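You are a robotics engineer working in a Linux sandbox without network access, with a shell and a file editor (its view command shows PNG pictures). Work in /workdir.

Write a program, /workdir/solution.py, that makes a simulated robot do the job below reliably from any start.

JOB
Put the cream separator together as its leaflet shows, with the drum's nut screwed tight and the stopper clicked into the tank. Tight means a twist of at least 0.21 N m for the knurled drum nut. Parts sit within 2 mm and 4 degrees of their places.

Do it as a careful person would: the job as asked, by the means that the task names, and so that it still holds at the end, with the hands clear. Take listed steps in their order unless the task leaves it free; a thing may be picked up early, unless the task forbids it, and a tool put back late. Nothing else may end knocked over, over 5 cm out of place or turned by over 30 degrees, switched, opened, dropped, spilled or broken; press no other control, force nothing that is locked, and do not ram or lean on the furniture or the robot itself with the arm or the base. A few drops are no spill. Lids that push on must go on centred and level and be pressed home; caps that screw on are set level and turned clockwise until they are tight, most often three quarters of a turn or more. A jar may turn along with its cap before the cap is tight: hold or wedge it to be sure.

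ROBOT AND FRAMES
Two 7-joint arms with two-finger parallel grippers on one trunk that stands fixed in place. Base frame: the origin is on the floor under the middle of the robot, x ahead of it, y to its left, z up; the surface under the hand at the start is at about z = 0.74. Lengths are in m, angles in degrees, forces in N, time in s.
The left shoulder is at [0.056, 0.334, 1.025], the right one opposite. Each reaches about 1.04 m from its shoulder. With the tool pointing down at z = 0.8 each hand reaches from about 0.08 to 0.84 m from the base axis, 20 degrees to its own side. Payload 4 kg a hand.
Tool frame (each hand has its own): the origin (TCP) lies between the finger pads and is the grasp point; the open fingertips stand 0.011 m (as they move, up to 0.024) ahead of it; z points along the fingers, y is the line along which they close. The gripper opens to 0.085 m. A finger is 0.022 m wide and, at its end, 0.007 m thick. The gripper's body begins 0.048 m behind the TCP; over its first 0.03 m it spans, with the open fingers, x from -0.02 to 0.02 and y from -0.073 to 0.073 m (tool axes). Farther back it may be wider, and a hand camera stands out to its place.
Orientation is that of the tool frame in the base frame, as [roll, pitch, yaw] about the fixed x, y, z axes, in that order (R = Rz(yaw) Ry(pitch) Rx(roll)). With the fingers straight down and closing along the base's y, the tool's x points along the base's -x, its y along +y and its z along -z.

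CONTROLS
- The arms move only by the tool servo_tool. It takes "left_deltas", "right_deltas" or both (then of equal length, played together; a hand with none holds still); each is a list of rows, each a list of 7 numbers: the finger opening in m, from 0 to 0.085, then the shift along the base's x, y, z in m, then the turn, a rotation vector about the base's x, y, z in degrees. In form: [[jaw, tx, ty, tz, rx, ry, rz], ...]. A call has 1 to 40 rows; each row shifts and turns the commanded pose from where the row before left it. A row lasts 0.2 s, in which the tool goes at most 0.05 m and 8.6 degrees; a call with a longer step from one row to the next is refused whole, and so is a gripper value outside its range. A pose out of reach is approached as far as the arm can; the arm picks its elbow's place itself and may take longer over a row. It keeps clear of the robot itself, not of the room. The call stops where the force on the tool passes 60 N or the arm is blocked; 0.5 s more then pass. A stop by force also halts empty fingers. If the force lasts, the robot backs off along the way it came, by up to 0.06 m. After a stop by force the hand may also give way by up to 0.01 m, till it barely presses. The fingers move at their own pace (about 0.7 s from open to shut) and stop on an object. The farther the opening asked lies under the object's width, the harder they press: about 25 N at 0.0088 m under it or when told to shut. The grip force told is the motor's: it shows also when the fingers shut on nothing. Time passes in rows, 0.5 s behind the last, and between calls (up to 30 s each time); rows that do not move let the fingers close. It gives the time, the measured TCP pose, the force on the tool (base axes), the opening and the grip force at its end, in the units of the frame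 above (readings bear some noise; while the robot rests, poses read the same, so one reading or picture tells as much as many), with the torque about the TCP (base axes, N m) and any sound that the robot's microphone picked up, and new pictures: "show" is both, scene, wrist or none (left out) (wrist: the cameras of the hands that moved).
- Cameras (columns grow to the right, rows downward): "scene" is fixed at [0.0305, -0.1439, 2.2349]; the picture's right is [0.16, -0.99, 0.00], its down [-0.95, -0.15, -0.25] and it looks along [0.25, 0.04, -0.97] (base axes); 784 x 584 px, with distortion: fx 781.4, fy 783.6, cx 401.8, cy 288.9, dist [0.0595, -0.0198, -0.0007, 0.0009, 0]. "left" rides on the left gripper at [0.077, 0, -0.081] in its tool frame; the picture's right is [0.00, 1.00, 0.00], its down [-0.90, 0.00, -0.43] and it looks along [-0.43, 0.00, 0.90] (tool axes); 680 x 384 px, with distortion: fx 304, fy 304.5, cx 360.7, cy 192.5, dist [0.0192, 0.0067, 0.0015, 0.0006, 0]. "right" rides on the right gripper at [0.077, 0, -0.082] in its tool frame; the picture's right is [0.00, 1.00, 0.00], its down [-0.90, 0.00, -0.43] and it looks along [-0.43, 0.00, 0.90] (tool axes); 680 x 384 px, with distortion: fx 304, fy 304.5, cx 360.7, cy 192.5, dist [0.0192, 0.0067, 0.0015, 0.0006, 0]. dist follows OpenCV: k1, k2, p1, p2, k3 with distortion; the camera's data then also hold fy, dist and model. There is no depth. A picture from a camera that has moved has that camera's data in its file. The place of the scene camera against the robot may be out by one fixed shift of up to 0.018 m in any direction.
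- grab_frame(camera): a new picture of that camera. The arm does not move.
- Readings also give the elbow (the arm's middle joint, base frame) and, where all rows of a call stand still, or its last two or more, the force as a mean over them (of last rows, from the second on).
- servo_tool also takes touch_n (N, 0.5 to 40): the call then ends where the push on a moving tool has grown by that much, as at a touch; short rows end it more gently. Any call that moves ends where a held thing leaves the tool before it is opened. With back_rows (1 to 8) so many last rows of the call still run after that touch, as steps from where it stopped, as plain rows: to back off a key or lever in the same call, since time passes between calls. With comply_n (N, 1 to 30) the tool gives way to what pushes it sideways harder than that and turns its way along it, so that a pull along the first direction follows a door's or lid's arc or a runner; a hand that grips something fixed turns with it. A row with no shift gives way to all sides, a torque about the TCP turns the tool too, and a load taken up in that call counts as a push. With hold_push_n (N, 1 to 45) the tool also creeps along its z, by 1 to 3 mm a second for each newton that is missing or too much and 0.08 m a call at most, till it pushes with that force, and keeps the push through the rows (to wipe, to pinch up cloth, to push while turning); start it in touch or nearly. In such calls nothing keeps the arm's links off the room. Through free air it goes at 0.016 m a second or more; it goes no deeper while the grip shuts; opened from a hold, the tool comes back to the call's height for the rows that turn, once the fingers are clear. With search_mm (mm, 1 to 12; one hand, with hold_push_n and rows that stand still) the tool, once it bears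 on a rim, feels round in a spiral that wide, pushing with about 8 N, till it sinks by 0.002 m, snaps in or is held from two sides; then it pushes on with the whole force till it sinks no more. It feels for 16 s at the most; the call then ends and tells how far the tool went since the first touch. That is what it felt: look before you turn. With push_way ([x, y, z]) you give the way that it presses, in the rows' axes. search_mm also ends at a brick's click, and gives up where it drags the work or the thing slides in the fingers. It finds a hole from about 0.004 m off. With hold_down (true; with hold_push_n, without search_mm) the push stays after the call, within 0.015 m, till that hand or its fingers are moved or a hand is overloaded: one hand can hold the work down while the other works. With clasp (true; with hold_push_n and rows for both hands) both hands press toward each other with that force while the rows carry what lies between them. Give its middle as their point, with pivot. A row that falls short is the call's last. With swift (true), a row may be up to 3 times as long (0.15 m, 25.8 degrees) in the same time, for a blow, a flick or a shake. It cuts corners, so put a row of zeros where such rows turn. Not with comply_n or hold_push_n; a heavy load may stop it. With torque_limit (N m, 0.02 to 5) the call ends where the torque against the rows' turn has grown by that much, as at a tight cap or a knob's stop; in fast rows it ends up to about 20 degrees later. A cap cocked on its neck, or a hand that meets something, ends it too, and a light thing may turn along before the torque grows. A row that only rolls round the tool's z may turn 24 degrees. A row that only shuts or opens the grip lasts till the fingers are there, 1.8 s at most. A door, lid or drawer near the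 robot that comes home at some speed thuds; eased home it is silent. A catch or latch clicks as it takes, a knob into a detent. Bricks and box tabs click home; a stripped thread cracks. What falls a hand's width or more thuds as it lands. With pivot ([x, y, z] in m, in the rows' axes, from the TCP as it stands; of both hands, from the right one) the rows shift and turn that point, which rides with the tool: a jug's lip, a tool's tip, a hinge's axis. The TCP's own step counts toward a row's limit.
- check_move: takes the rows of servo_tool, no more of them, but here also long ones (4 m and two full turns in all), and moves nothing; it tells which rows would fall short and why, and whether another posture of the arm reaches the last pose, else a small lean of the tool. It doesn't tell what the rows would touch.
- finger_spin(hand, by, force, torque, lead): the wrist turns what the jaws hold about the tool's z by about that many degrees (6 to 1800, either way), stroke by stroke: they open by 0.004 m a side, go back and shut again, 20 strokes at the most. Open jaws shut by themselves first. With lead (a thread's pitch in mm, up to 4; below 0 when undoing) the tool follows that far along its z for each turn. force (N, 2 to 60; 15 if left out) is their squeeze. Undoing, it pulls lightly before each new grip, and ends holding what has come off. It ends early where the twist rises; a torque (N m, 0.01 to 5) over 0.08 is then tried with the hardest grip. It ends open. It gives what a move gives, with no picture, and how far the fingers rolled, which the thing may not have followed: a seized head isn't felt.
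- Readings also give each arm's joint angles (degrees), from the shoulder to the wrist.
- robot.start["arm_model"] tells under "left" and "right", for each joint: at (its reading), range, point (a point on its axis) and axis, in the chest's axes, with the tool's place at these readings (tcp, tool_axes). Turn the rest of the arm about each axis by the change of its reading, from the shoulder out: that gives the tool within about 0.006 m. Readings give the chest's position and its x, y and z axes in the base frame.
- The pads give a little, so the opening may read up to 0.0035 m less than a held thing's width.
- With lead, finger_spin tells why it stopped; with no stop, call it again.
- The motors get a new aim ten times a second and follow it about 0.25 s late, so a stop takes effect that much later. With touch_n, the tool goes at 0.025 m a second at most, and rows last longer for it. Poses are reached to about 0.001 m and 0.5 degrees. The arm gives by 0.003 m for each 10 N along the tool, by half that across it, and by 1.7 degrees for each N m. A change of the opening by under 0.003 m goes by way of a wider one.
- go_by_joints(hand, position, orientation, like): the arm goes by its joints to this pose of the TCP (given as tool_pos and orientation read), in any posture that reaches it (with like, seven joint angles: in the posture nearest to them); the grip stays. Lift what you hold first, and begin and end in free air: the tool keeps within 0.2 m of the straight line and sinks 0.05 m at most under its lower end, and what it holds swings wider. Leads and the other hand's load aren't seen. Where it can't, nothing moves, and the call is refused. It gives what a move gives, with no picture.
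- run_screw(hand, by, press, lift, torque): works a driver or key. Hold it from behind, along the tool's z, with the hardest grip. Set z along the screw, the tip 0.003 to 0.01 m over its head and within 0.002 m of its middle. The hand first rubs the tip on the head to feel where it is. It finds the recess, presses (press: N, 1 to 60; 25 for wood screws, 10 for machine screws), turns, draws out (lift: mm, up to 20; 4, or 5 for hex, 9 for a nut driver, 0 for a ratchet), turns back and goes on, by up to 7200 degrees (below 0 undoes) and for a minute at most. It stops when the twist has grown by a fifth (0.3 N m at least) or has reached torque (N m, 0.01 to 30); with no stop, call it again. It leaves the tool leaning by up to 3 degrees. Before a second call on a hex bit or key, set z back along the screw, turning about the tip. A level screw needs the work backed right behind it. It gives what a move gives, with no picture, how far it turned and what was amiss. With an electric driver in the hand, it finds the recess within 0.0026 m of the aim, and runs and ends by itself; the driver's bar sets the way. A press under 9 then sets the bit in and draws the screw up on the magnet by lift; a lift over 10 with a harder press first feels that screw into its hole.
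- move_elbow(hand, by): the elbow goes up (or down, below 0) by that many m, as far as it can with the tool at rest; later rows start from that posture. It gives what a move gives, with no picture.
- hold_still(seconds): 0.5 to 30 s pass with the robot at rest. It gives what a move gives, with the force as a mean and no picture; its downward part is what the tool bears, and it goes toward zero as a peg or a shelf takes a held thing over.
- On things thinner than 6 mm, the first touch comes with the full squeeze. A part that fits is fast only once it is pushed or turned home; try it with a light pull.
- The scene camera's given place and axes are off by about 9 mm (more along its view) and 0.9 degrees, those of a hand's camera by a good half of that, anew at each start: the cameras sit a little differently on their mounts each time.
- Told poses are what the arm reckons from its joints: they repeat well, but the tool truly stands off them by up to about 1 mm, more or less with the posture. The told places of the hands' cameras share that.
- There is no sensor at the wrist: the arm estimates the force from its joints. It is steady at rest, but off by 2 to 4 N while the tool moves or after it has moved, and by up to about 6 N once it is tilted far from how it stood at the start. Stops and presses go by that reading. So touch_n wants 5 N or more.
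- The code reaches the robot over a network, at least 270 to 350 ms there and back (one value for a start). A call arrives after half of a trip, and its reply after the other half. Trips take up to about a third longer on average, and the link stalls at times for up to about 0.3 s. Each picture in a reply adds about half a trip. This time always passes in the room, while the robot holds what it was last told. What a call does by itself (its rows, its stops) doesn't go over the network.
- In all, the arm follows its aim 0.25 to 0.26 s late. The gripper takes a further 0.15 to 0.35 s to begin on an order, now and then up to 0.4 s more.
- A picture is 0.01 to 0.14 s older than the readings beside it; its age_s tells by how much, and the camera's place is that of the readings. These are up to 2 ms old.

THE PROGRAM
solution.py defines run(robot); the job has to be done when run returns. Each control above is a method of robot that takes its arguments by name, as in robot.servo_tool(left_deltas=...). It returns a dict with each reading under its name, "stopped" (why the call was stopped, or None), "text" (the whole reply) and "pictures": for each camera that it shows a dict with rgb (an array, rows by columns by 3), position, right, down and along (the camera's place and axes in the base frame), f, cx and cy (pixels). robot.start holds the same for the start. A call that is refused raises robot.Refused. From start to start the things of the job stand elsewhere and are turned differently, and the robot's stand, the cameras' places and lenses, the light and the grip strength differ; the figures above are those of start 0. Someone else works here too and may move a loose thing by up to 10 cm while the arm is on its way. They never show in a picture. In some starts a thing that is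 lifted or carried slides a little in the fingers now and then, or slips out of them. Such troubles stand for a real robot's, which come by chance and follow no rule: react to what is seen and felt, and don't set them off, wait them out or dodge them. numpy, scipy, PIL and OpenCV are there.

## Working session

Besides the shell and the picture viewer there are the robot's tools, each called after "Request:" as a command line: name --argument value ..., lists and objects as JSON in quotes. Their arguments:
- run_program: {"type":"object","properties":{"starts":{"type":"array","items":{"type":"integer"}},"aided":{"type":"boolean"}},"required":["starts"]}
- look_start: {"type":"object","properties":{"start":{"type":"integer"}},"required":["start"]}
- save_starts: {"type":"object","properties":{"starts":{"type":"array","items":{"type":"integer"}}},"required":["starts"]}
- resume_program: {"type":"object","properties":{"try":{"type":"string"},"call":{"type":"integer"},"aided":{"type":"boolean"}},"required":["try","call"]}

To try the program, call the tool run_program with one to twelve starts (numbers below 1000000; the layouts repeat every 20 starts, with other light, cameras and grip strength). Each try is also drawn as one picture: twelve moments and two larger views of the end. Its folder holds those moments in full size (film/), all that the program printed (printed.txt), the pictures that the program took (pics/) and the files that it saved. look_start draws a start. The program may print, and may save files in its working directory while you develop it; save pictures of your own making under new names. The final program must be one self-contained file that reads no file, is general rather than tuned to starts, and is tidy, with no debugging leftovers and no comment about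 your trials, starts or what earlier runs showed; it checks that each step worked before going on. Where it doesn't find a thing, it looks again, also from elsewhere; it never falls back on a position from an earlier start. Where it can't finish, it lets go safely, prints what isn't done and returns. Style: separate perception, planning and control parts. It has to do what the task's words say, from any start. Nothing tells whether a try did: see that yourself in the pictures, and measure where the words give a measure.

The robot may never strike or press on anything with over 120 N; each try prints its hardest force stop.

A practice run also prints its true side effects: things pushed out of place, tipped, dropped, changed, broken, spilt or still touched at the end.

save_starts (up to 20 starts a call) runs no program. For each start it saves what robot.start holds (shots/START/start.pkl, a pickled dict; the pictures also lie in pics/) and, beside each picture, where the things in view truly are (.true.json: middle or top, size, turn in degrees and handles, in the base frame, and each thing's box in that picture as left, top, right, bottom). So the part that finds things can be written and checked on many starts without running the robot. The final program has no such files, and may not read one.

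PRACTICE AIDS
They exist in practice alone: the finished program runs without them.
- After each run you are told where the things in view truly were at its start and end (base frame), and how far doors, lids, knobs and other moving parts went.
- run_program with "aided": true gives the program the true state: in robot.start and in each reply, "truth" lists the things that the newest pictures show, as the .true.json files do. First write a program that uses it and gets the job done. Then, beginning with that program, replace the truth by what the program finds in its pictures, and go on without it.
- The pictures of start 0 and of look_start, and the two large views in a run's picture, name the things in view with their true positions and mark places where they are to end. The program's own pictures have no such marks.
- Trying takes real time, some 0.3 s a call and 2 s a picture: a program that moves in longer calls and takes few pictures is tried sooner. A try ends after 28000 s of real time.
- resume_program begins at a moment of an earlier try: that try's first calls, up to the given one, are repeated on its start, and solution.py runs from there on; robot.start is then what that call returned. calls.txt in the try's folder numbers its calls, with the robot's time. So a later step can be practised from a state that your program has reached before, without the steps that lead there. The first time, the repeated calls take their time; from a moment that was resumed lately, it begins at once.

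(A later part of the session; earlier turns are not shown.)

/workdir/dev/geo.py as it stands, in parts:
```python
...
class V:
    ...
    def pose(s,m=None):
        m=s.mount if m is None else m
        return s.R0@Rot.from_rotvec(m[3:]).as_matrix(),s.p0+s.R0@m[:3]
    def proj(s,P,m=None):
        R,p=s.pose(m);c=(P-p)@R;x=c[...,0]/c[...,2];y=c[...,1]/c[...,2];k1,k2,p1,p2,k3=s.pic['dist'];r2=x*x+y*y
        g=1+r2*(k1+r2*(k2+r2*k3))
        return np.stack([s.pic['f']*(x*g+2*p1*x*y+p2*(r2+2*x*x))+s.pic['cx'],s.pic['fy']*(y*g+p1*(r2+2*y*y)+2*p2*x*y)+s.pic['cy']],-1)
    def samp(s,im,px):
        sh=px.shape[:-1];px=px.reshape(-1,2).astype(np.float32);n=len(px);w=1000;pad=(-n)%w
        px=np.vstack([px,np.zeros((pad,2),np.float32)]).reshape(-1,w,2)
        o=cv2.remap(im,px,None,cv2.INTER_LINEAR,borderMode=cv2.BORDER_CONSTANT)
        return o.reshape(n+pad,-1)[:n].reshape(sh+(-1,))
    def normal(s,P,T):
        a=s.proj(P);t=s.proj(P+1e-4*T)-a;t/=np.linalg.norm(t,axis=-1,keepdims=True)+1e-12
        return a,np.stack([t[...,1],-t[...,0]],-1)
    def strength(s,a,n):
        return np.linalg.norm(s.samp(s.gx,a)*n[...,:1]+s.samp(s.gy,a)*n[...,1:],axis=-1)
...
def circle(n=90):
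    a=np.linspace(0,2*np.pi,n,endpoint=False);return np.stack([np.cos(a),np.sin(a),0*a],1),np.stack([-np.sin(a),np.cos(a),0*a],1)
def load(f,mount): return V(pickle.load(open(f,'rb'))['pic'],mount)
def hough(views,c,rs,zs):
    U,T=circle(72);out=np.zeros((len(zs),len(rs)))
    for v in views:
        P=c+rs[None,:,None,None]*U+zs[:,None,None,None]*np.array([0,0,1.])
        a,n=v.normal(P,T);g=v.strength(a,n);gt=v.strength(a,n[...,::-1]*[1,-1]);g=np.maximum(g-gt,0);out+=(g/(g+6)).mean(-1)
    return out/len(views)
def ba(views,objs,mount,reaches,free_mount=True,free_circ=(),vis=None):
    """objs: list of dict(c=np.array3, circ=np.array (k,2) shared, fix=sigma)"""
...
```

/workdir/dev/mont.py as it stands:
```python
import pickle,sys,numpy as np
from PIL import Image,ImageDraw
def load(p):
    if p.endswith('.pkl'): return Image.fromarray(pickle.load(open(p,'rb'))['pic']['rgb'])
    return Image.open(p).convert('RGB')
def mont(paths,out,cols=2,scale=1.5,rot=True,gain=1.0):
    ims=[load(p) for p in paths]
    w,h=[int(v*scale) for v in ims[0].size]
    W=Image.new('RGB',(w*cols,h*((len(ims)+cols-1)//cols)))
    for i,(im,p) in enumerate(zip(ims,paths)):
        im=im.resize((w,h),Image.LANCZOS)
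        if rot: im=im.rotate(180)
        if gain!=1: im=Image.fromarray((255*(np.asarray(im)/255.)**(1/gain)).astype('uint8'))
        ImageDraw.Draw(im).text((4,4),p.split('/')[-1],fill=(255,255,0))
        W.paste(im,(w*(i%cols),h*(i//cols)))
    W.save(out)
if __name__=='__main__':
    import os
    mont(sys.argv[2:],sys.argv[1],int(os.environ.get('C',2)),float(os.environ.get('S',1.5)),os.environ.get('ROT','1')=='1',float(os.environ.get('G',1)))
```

View /workdir/v/a.png

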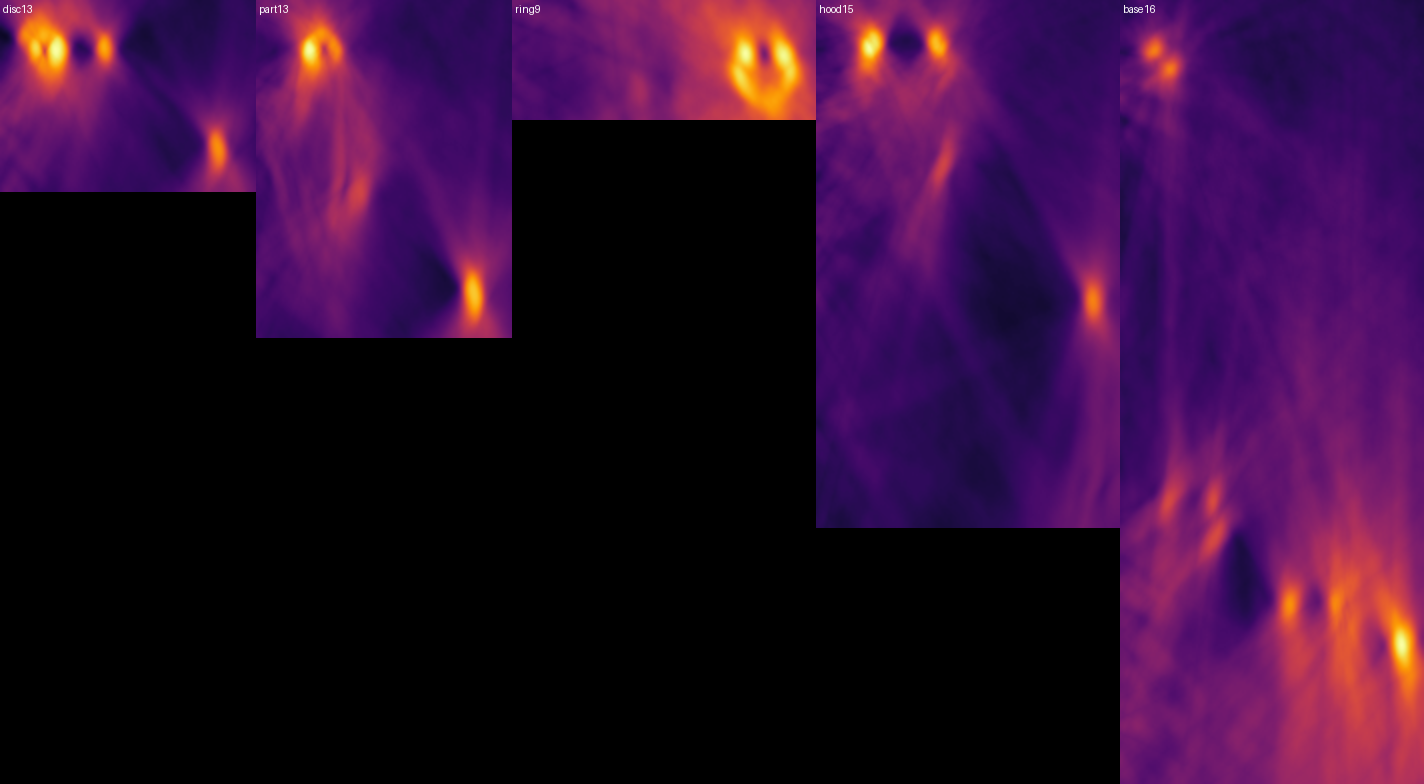

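```bash
cd /workdir; cat > dev/g3.py <<'E'
from geo import *
from PIL import Image,ImageDraw
from scipy.ndimage import maximum_filter
mL,objs=pickle.load(open('v/g2.pkl','rb'))
VL=[load(f,mL) for f in glob.glob('runs/006_start0/left_*.pkl')]+[load('runs/004_start0/'+n+'.pkl',mL) for n in 'hous_a hous_b hous_c nut_b base_a base_b base_c disc_c'.split()]
def near(views,c,dmax=.25):
    out=[]
    for v in views:
        R,p=v.pose();a=v.proj(c)
        if 0.05<(c-p)@R[:,2]<dmax and 60<a[0]<620 and 40<a[1]<300: out.append(v)
    return out
def hplot(views,c,rmax,h,name,k=6,dmax=.27):
    vs=near(views,c+[0,0,h/2],dmax);rs=np.arange(0.002,rmax,.0004);zs=np.arange(-.004,h+.004,.0004)
    H=hough(vs,c,rs,zs);im=cv2.resize(cv2.applyColorMap(np.clip(H/H.max()*255,0,255).astype('uint8')[::-1],cv2.COLORMAP_INFERNO)[...,::-1],None,fx=k/2.5,fy=k/2.5)
    im=Image.fromarray(im);d=ImageDraw.Draw(im);d.text((3,3),name+str(len(vs)),fill='white')
    pk=np.argwhere((H==maximum_filter(H,7))&(H>.4*H.max()));pk=sorted(pk,key=lambda p:-H[tuple(p)])[:12]
    print(name,[(round(rs[j]*1e3,2).item(),round(zs[i]*1e3,2).item(),round(H[i,j],2).item()) for i,j in pk])
    return im
def cat(ims,out):
  W=Image.new('RGB',(sum(i.size[0] for i in ims),max(i.size[1] for i in ims)));x=0
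  for i in ims: W.paste(i,(x,0));x+=i.size[0]
  W.save(out)
if __name__=='__main__':
  U,T=circle(48);hv=near(VL,np.array([.49,-.04,.85]),.2)
  best=[]
  for x in np.arange(.47,.51,.002):
    for y in np.arange(-.06,-.02,.002):
        H=hough(hv[:5],np.array([x,y,0]),np.arange(.058,.064,.002),np.arange(.845,.88,.002));best.append((H.max(),x,y,np.unravel_index(H.argmax(),H.shape)))
  b=max(best);print(b)
  h=dict(n='housing',c=np.array([b[1],b[2],.74]),circ=np.array([[.058+.002*b[3][1],.105+.002*b[3][0]]]))
  ba(hv,[h],mL,[3,2,2],free_mount=False,free_circ=[h['circ']]);print(h)
  mR=np.zeros(6);VR=[load(f,mR) for f in glob.glob('runs/006_start0/right_*.pkl')]
  ob=objs+[h]
  def score(m):
    mR[:]=m;s=0
    for v in VR:
        if 0: continue
        P=np.array([o['c']+o['circ'][0][0]*U+[0,0,o['circ'][0][1]] for o in ob]);a,n=v.normal(P,T);g=v.strength(a,n);s+=(g/(g+6)).sum()
    return s
  best=max((score(np.array([x,y,z,0,0,0])),x,y,z) for x in np.arange(-.008,.009,.002) for y in np.arange(-.008,.009,.002) for z in np.arange(-.009,.01,.003))
  print(best);mR[:]=0;mR[:3]=best[1:]
  import copy
  ob2=copy.deepcopy(ob)
  ba(VR,ob2,mR,[5,4,3,2,2])
  for o,o2 in zip(ob,ob2):print(o['n'],((o2['c']-o['c'])*1000).round(1))
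  pickle.dump((mR,h,ob2[-1]),open('v/g3.pkl','wb'))
  cat([hplot(VL,h['c'],.11,.125,'housL'),hplot(VR,np.array([.595,.029,.74]),.02,.014,'nut'),hplot(VR,np.array([.289,-.055,.74]),.026,.03,'float'),hplot(VR,np.array([.712,-.15,.74]),.02,.12,'stop'),hplot(VR,np.array([.715,-.403,.74]),.095,.1,'tank')],'v/a.png')
  cat([hplot(VR,np.array([.317-.0012,-.255+.0355,.74]),.066,.046,'blue'),hplot(VR,np.array([.484-.0012,-.242+.0355,.74]),.066,.046,'yel'),hplot(VR+[load('runs/005_start0/cham_a.pkl',mR),load('runs/005_start0/cham_b.pkl',mR)],np.array([.431,-.442,.74]),.066,.046,'cham')],'v/b.png')
  a,b=Image.open('v/a.png'),Image.open('v/b.png');W=Image.new('RGB',(a.size[0],a.size[1]+b.size[1]));W.paste(a);W.paste(b,(0,a.size[1]));W.save('v/a.png')
E
python3 dev/g3.py
```

```text
(np.float64(0.3970690176783912), np.float64(0.484), np.float64(-0.03999999999999998), (np.int64(0), np.int64(0)))
n 363 med 0.68 mount [ 0.31 -4.32  2.35] [-0.   -0.32 -1.04]
{'n': 'housing', 'c': array([ 0.48334472, -0.04038461,  0.74      ]), 'circ': array([[0.05811424, 0.1040037 ]])}
(np.float64(1381.6113165453833), np.float64(0.002), np.float64(0.002), np.float64(-0.009))
n 2782 med 0.412 mount [ 3.32  2.68 -8.27] [ 0.46 -0.24 -0.31]
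red sealing ring [ 1.6 -1.3  0. ]
cone disc [1.  0.3 0. ]
cone disc [ 1.4 -1.6  0. ]
cone disc [ 1.7 -2.   0. ]
cone disc [ 2.1 -2.3  0. ]
cone disc [ 1.9 -2.5  0. ]
white parting disc [ 1.6 -1.8  0. ]
drum hood [ 2.7 -2.3  0. ]
knurled drum nut [ 1.9 -2.3  0. ]
housing [-0.5 -0.1  0. ]
housL [(57.6, 96.8, 0.56), (61.6, 94.4, 0.55), (3.6, 82.8, 0.55), (58.4, 93.6, 0.55), (61.6, 90.8, 0.53), (2.8, 74.4, 0.36), (58.0, 70.4, 0.34), (59.6, 65.2, 0.34), (56.8, 75.6, 0.33), (52.8, 76.8, 0.33), (64.0, 72.0, 0.31), (76.8, 22.0, 0.3)]
nut [(7.6, 16.8, 0.45), (12.4, -4.0, 0.44), (15.2, 17.6, 0.42), (11.6, 4.8, 0.42), (11.6, 13.2, 0.41), (14.8, 11.2, 0.4), (14.4, 2.4, 0.4), (7.2, 11.2, 0.4), (11.2, 16.8, 0.4), (8.8, -1.6, 0.37), (6.4, 1.2, 0.35), (2.0, 6.8, 0.22)]
float [(22.0, 11.2, 0.61), (6.4, 25.6, 0.47), (22.8, 3.2, 0.41), (25.6, 1.6, 0.37), (6.4, 12.8, 0.37), (10.0, 12.0, 0.28)]
stop [(16.0, 14.0, 0.4), (15.6, 16.4, 0.37), (15.6, 1.2, 0.36), (14.4, -0.8, 0.36), (9.2, 116.8, 0.31), (11.6, -4.0, 0.29), (2.0, 1.2, 0.28), (7.6, -4.0, 0.28), (8.4, 98.4, 0.23), (9.6, 101.6, 0.22), (2.4, 109.6, 0.22), (5.2, 112.8, 0.21)]
tank [(88.0, 99.2, 0.65), (5.2, 23.6, 0.56), (88.4, 44.4, 0.54), (8.0, 19.2, 0.35), (58.8, 11.2, 0.32), (56.4, 14.0, 0.31), (56.4, 8.0, 0.3), (58.8, 5.2, 0.29)]
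blue [(41.2, 24.0, 0.68), (59.2, 43.6, 0.57), (58.4, 41.2, 0.56), (62.0, 40.8, 0.56), (37.6, 10.4, 0.55), (38.4, 8.4, 0.54), (60.8, 8.0, 0.44), (62.4, 6.0, 0.43), (60.4, 2.8, 0.42), (62.8, 10.8, 0.39), (54.0, 26.4, 0.35), (57.6, 23.6, 0.33)]
yel [(28.4, 24.4, 0.73), (61.6, 45.2, 0.67), (31.2, 25.6, 0.67), (58.0, 44.8, 0.63), (27.6, 11.6, 0.54), (28.4, 9.6, 0.54), (61.2, 8.0, 0.44), (62.4, 11.2, 0.42), (36.4, -2.4, 0.37), (55.2, 30.8, 0.35), (54.8, 36.4, 0.34), (52.8, 25.6, 0.33)]
cham [(27.2, 22.4, 0.7), (25.6, 20.0, 0.66), (61.6, 43.6, 0.59), (20.4, 14.4, 0.58), (60.4, 5.6, 0.55), (57.6, 43.2, 0.54), (60.0, 45.6, 0.54), (28.4, 13.6, 0.53), (30.4, 16.0, 0.52), (61.6, 13.6, 0.45), (18.0, 20.4, 0.45), (57.6, 8.8, 0.41)]
```

View /workdir/v/a.png

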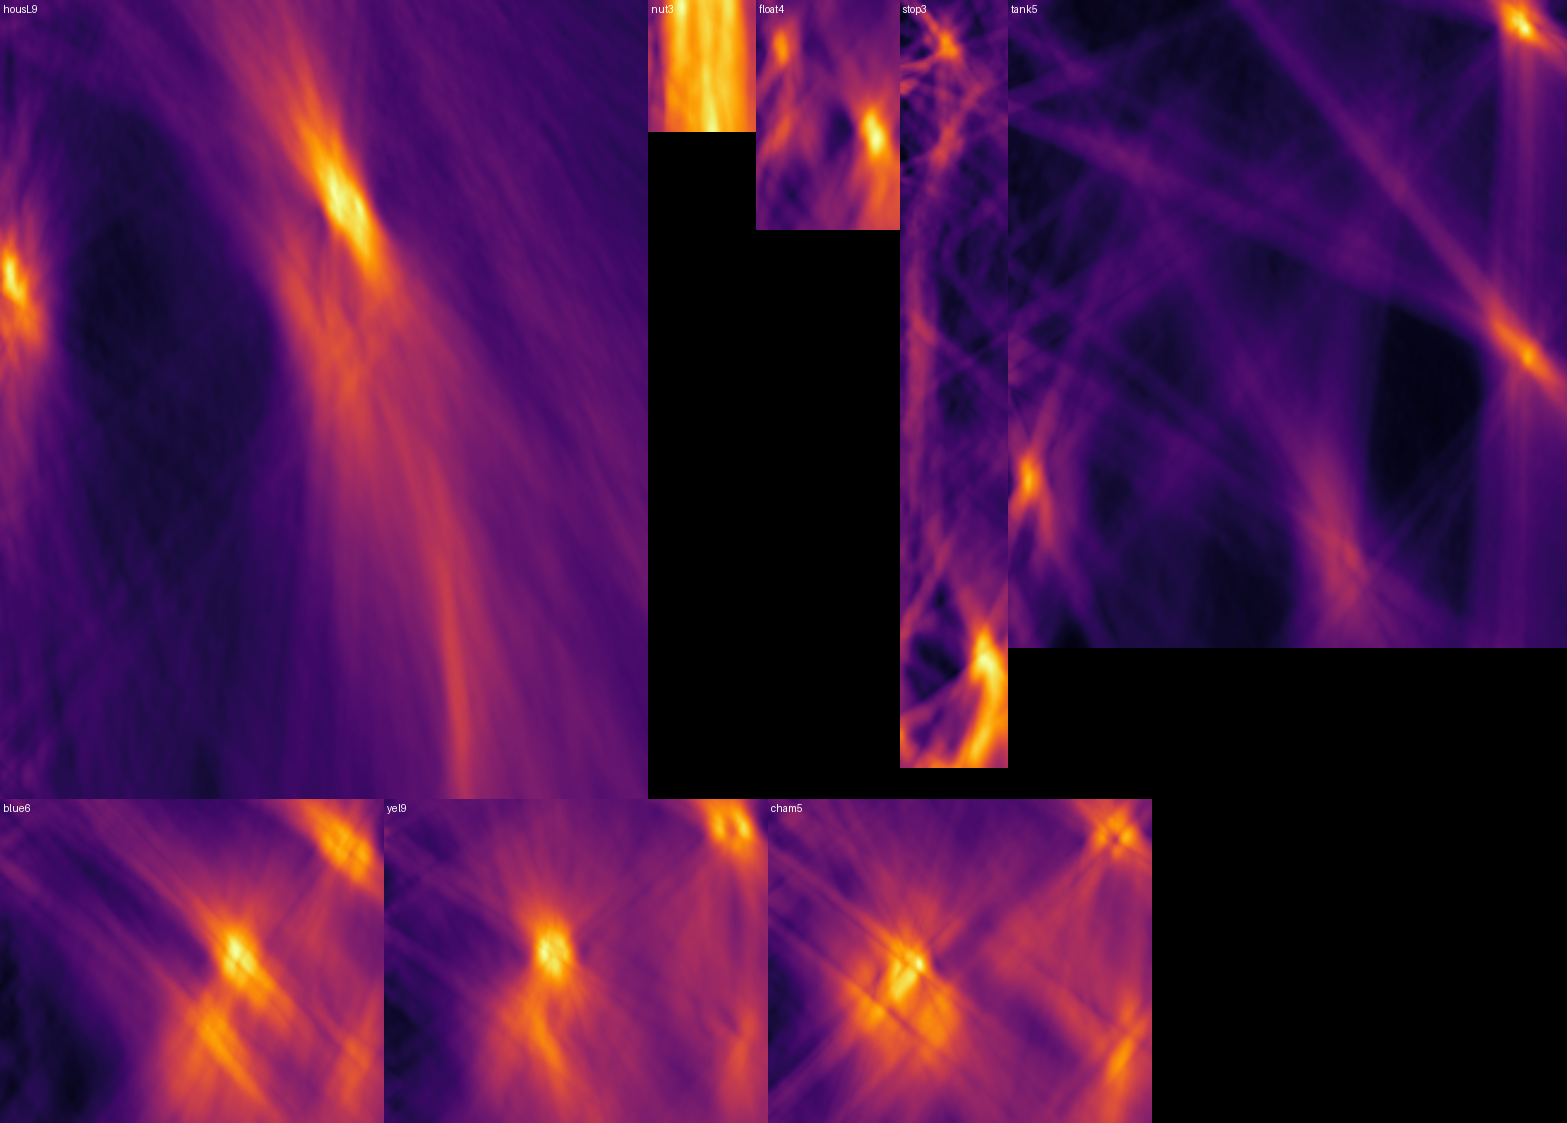

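```bash
cd /workdir; cat > dev/g4.py <<'E'
from g3 import *
import copy
mR,h,_=pickle.load(open('v/g3.pkl','rb'))
VR=[load(f,mR) for f in glob.glob('runs/006_start0/right_*.pkl')]+[load('runs/005_start0/cham_a.pkl',mR),load('runs/005_start0/cham_b.pkl',mR)]+[load('runs/004_start0/'+n+'.pkl',mR) for n in 'blue_a blue_b yel_a yel_b tank_b tank_c stop_b stop_c float_a'.split()]
def recentre(views,o,w=.005,dmax=.26):
    vs=near(views,o['c']+[0,0,o['circ'][0][1]],dmax);U,T=circle(48)
    g=np.arange(-w,w+1e-6,.0005);X,Y=np.meshgrid(g,g);off=np.stack([X,Y,0*X],-1).reshape(-1,1,3);s=0
    for v in vs:
        for r,z in o['circ']:
            a,n=v.normal(o['c']+off+r*U+[0,0,z],T);e=v.strength(a,n);s=s+(e/(e+6)).sum(1)
    o['c']+=off[s.argmax(),0];return vs
M=lambda *c:np.array(c,float)/1000
h['circ']=M((62,95),(58,95));recentre(VL,h,.008)
disc=M((29,1.5),(15,14),(8.75,14))
for o in objs:
    o['circ']={'cone disc':disc,'white parting disc':M((29,1.5),(8.6,32.5),(11.5,32.5)),'red sealing ring':M((36,4.5),(31,4.5)),'drum hood':M((8.6,56.5),(17,56.5),(36.5,24.5)),'knurled drum nut':M((14.5,13),(8.2,13))}[o['n']]
obL=objs+[h,dict(n='base',c=np.array([.546,.146,.749]),circ=M((37,13.5),(23,18.5),(28.75,18.5),(6.25,88)))]
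ba(VL,obL,mL,[2,2,1.5,1.5])
obR=copy.deepcopy([objs[-1],h])+[dict(n='float',c=np.array([.289,-.055,.74]),circ=M((22,12),(6.5,28))),dict(n='blue',c=np.array([.3158,-.2195,.74]),circ=M((62,42),(58,42),(40,24),(43,24))),dict(n='yel',c=np.array([.4828,-.2065,.74]),circ=M((62,45),(58,45),(28,25),(31,25))),dict(n='cham',c=np.array([.431,-.442,.74]),circ=M((62,43),(58,43),(24,22),(27,22))),dict(n='tank',c=np.array([.715,-.403,.74]),circ=M((90,100),(87,100),(88,45),(5,24))),dict(n='stop',c=np.array([.712,-.15,.74]),circ=M((16,14),(9,117)))]
for o in obR: recentre(VR,o)
ba(VR,obR,mR,[3,2,2,1.5,1.5])
for o in obR: recentre(VR,o,.003)
ba(VR,obR,mR,[2,1.5,1.5])
for o in obL+obR: print(o['n'],(o['c']*1000).round(1))
pickle.dump((mL,mR,obL,obR),open('v/g4.pkl','wb'))
C={o['n']:o['c'] for o in obR}
cat([hplot(VL,h['c'],.11,.1,'housL'),hplot(VL,objs[-1]['c'],.02,.014,'nut',dmax=.35),hplot(VR,C['float'],.026,.03,'float'),hplot(VR,C['stop'],.02,.12,'stop'),hplot(VR,C['tank'],.095,.1,'tank')],'v/a.png')
cat([hplot(VR,C[n],.066,.046,n,8) for n in('blue','yel','cham')],'v/b.png')
a,b=Image.open('v/a.png'),Image.open('v/b.png');W=Image.new('RGB',(a.size[0],a.size[1]+b.size[1]));W.paste(a);W.paste(b,(0,a.size[1]));W.save('v/a.png')
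E
python3 dev/g4.py; D=runs/006_start0; C=3 S=1 G=1.3 python3 dev/mont.py v/b.png $D/right_{blue_-90_-25,cham_-90_-25,stop_-320_-35,stop_-20_-45,tank_-20_-35,float_-270_-20}.pkl
```

```text
n 24397 med 0.35 mount [ 0.41 -4.    1.93] [ 0.05 -0.34 -1.06]
n 16227 med 0.396 mount [ 2.49  1.85 -8.57] [ 0.27 -0.14 -0.42]
n 16217 med 0.395 mount [ 2.49  1.86 -8.57] [ 0.28 -0.14 -0.42]
red sealing ring [503.7 342.5 759. ]
cone disc [313.9 337.8 764. ]
cone disc [313.8 242.9 764. ]
cone disc [313.5 148.  764. ]
cone disc [403.8 337.8 764. ]
cone disc [403.7 242.7 764. ]
white parting disc [403.4 147.8 764. ]
drum hood [503.7 242.5 749. ]
knurled drum nut [595.1  29.1 740. ]
housing [483.3 -39.  740. ]
base [545.5 146.4 749. ]
knurled drum nut [597.8  33.5 740. ]
housing [485.1 -41.  740. ]
float [290.  -55.9 740. ]
blue [ 317.  -220.9  740. ]
yel [ 483.7 -207.5  740. ]
cham [ 432.1 -443.   740. ]
tank [ 716.3 -404.4  740. ]
stop [ 713.5 -151.3  740. ]
housL [(57.6, 94.8, 0.72), (4.0, 81.2, 0.66), (3.2, 84.4, 0.66), (61.6, 94.8, 0.63), (57.6, 76.4, 0.37), (58.8, 72.4, 0.34), (63.2, 78.4, 0.34), (52.4, 78.8, 0.34), (59.6, 65.2, 0.33), (55.6, 73.2, 0.33), (78.0, 12.4, 0.33), (77.2, 19.6, 0.32)]
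nut [(8.4, 12.8, 0.7), (14.8, 11.6, 0.51), (14.0, 13.6, 0.49), (15.2, 1.2, 0.4), (4.8, 6.0, 0.35), (9.6, 5.2, 0.31)]
float [(22.0, 12.4, 0.69), (6.8, 26.4, 0.51), (5.2, 28.4, 0.47), (6.8, 14.0, 0.41)]
stop [(16.0, 14.0, 0.57), (10.0, 115.2, 0.46), (18.0, 4.8, 0.43), (15.6, 0.0, 0.43), (9.6, 99.2, 0.36), (4.0, 19.2, 0.34), (5.2, 68.4, 0.26), (19.6, 17.6, 0.26), (5.2, 65.2, 0.25), (4.8, 71.2, 0.25), (5.2, 62.4, 0.25), (4.8, 57.2, 0.24)]
tank [(87.2, 99.2, 0.7), (5.6, 22.0, 0.68), (89.2, 97.6, 0.62), (89.6, 100.4, 0.6), (89.2, 42.4, 0.54), (86.8, 45.6, 0.51), (57.6, 12.0, 0.46)]
blue [(42.4, 24.4, 0.79), (39.6, 23.6, 0.77), (58.0, 41.6, 0.7), (62.0, 41.6, 0.69), (39.2, 9.2, 0.65), (62.0, 7.6, 0.52), (35.6, 7.2, 0.45), (58.4, 11.2, 0.39), (56.4, 24.4, 0.36), (55.6, 30.8, 0.35), (56.4, 35.6, 0.32)]
yel [(28.8, 23.6, 0.84), (31.6, 24.0, 0.79), (62.0, 44.8, 0.76), (58.0, 44.4, 0.7), (28.0, 9.6, 0.63), (61.6, 7.2, 0.47), (24.0, 8.0, 0.41), (58.0, 11.6, 0.4), (55.2, 27.2, 0.38), (55.6, 29.6, 0.38), (57.6, 18.4, 0.37), (56.8, 22.4, 0.37)]
cham [(27.2, 21.6, 0.81), (24.0, 21.6, 0.67), (62.0, 42.8, 0.65), (22.4, 17.6, 0.64), (57.6, 42.8, 0.57), (58.8, 44.8, 0.57), (61.6, 6.4, 0.57), (18.8, 14.4, 0.55), (20.4, 13.6, 0.55), (30.4, 15.6, 0.54), (27.2, 12.4, 0.53), (30.0, 10.4, 0.53)]
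```

View /workdir/v/a.png

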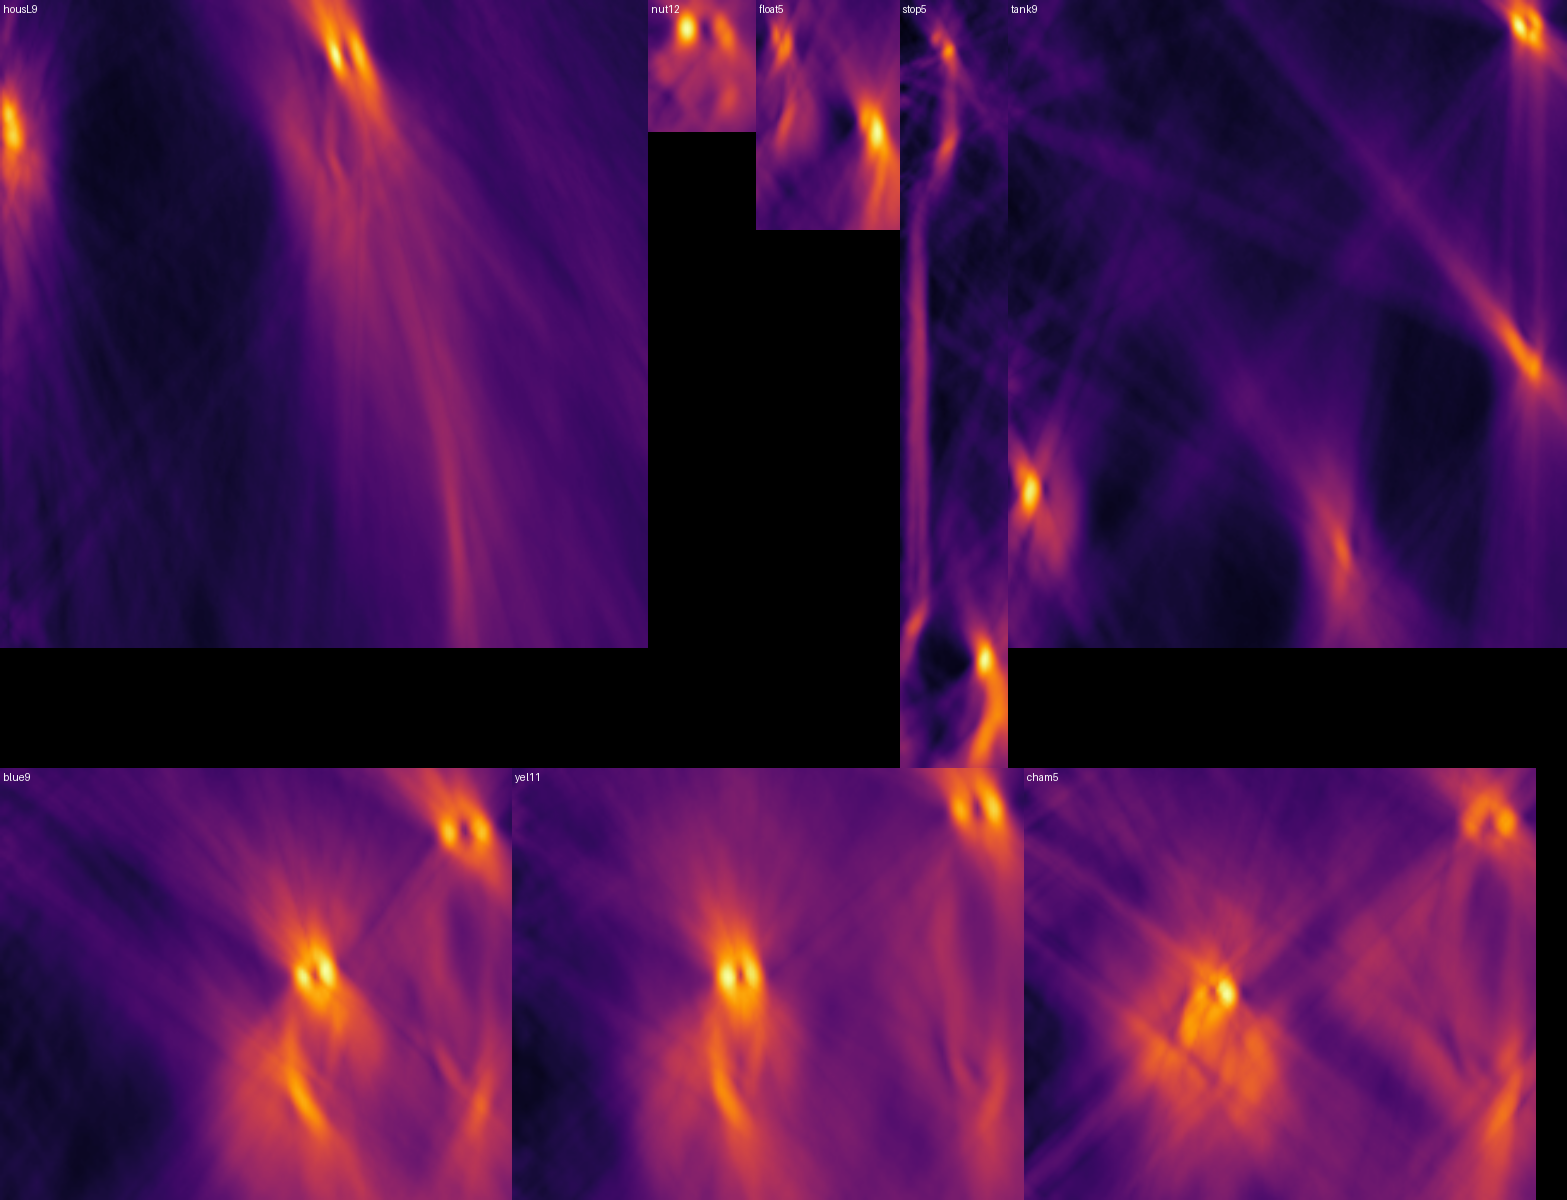

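View /workdir/v/b.png

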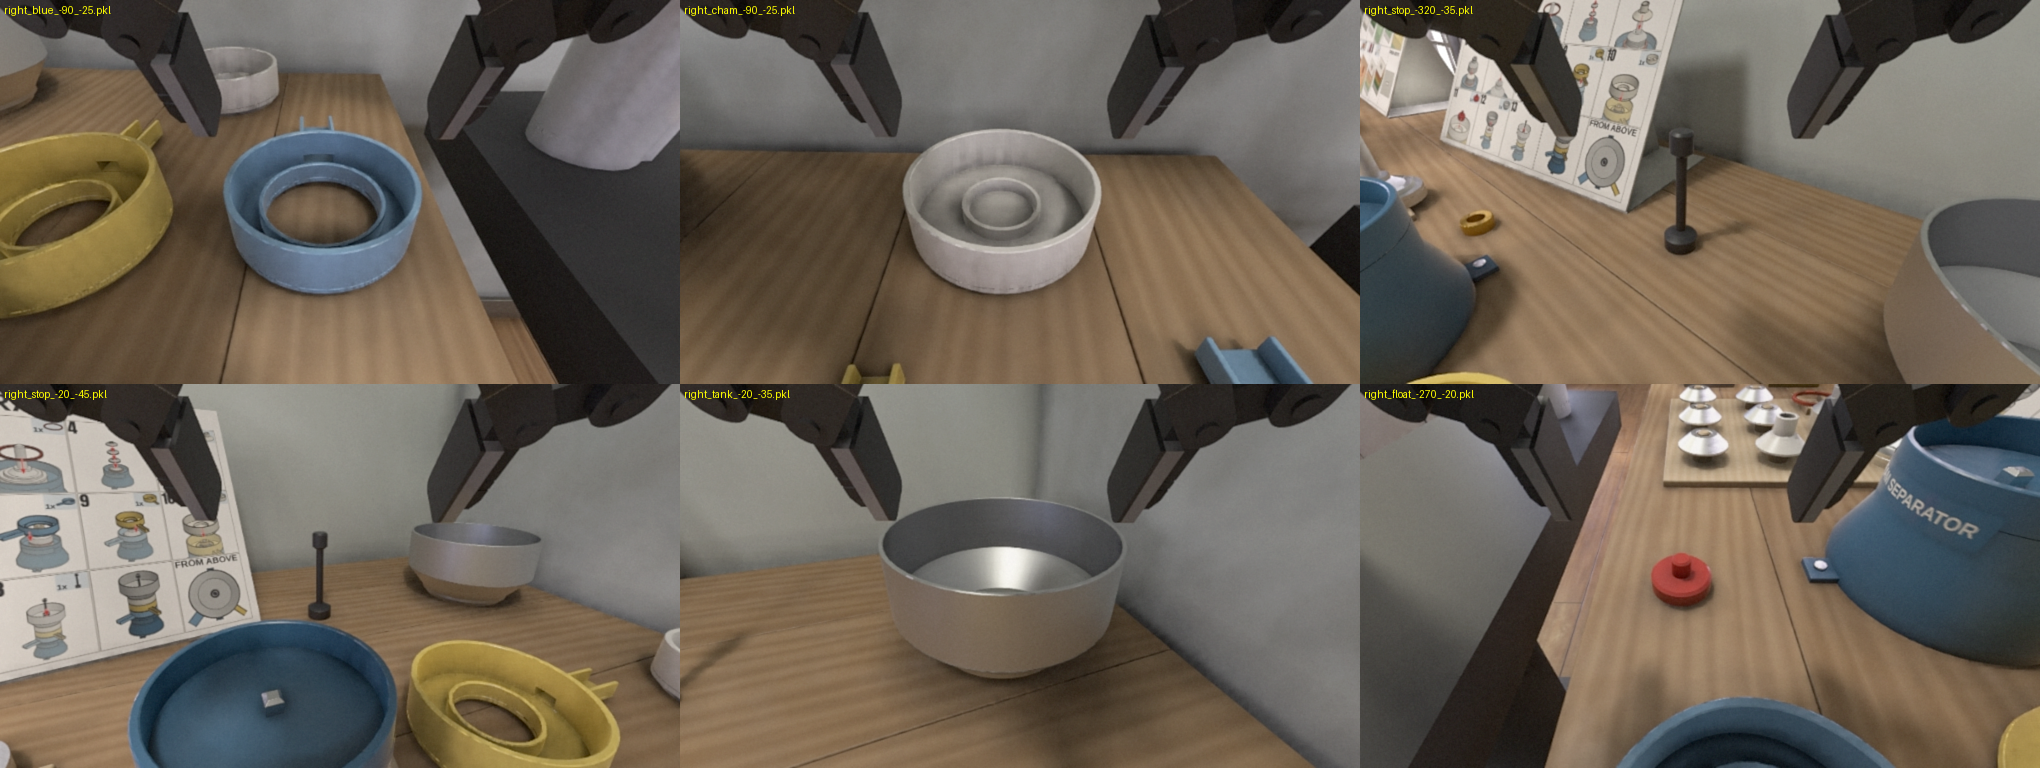

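```bash
cd /workdir
python3 - <<'E'
import pickle,glob,numpy as np
from scipy.spatial.transform import Rotation as Rot
np.set_printoptions(precision=1,suppress=True,linewidth=150)
for s in('left','right'):
  A=[];b=[]
  for f in sorted(glob.glob(f'runs/006_start0/{s}_*.pkl')):
    d=pickle.load(open(f,'rb'));p=d['pic']
    A.append(np.hstack([d['R'],np.eye(3)]));b.append(p['position']-d['p'])
    if 'hous' in f: print(f.split('/')[-1],d['R'].T@(p['position']-d['p'])*1000)
  A=np.vstack(A);b=np.concatenate(b);x=np.linalg.lstsq(A,b,rcond=None)[0];print(s,x*1000,(A@x-b).std()*1000)
E
```

```text
left_hous_0_0.pkl [ 76.9   1.  -81.2]
left_hous_120_0.pkl [ 76.2  -0.4 -81. ]
left_hous_180_10.pkl [ 76.5  -0.9 -80.6]
left_hous_250_0.pkl [ 77.6  -0.7 -81.5]
left_hous_300_-15.pkl [ 77.7   0.1 -81.8]
left_hous_60_15.pkl [ 76.1   0.7 -81. ]
left [ 76.9  -0.2 -81.1  -0.3   0.9   0.3] 0.3080189667692385
right_hous_-120_0.pkl [ 76.7   1.6 -81.7]
right_hous_-180_10.pkl [ 77.9   0.7 -81.3]
right_hous_-250_0.pkl [ 78.1  -1.1 -81.8]
right_hous_-300_-15.pkl [ 77.4  -1.4 -81.1]
right_hous_-60_15.pkl [ 76.2   0.4 -81.8]
right_hous_0_0.pkl [ 76.   -0.3 -80.7]
right [ 76.9   0.  -81.3   1.1  -0.8  -0.1] 0.2481597310931974
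```

```bash
cd /workdir
cat > dev/g5.py <<'E'
from geo import *
from PIL import Image
mL,mR,obL,obR=pickle.load(open('v/g4.pkl','rb'))
from scipy.optimize import minimize
vs=[load('runs/004_start0/above.pkl',mL),load('runs/003_start0/leaf_21.pkl',mL),load('runs/003_start0/leaf_11.pkl',mL),load('runs/004_start0/hous_c.pkl',mL)]
def rect(v,x,s=.0002,n=300):
    c=np.array([x[0],-0.03,0.785]);u=np.array([np.sin(x[1]),-np.cos(x[1]),0]);w=np.array([np.cos(x[1])*np.cos(x[2]),np.sin(x[1])*np.cos(x[2]),np.sin(x[2])])
    g=(np.arange(2*n)-n)*s;P=c+g[None,:,None]*u-g[:,None,None]*w
    return v.samp(v.im,v.proj(P))
def cost(x):
    ims=[rect(v,x,.0008,45).mean(2) for v in vs[:3]];ims=[cv2.GaussianBlur(i,(0,0),1)-cv2.GaussianBlur(i,(0,0),6) for i in ims]
    return -sum(np.corrcoef(ims[0].ravel(),i.ravel())[0,1] for i in ims[1:])
b=min((cost([a,y,t]),a,y,t) for a in np.arange(.72,.80,.004) for y in np.radians([-8,0,8]) for t in np.radians([50,60]))
r=minimize(cost,b[1:],method='Nelder-Mead',options=dict(xatol=1e-4));print(r.x[0],np.degrees(r.x[1:]),r.fun)
im=rect(vs[0],r.x,.00012,500);Image.fromarray(np.clip(im*1.5,0,255).astype('uint8')).save('v/a.png')
f=im.astype(float);blue=(f[...,2]>f[...,0]+12);yel=(f[...,0]>f[...,2]+40)&(f[...,1]>f[...,2]+30)
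for nm,m in(('b',blue),('y',yel)):
    n,l,st,ce=cv2.connectedComponentsWithStats(m.astype('uint8'))
    print(nm,[(ce[i].round(1).tolist(),int(st[i,4])) for i in range(1,n) if st[i,4]>150])
E
python3 dev/g5.py
cat > dev/g6.py <<'E'
from geo import *
from PIL import Image
W=Image.new('RGB',(5*400,4*330))
for i in range(20):
    d=pickle.load(open(f'shots/{i}/start.pkl','rb'));v=V(d['pictures']['scene'],np.zeros(6))
    X,Y=np.meshgrid(1.2-np.arange(330)*.0035,0.65-np.arange(400)*.0035,indexing='ij');P=np.stack([X,Y,0*X+.74],-1)
    im=v.samp(v.im,v.proj(P));vr=V(d['pictures']['right'],np.zeros(6));ir=vr.samp(vr.im,vr.proj(P));use=(ir.sum(2)>0)&(Y<-.1)&(ir.max(2)>45);im[use]=ir[use]
    im=(255*(im/255)**.8).astype('uint8')
    for y in(-.6,-.5,0): im[::4,int((.65-y)/.0035)]=(255,0,0)
    for x in(.3,.5,.9,1.0): im[int((1.2-x)/.0035),::4]=(0,255,0)
    W.paste(Image.fromarray(im),(400*(i%5),330*(i//5)))
W.save('v/b.png')
E
python3 dev/g6.py
```

```text
0.7289597592222549 [ 8.19895339 60.285376  ] -1.9544246687227478
b [([169.1, 713.4], 8822)]
y [([481.4, 4.9], 329), ([608.7, 713.4], 4407)]
```

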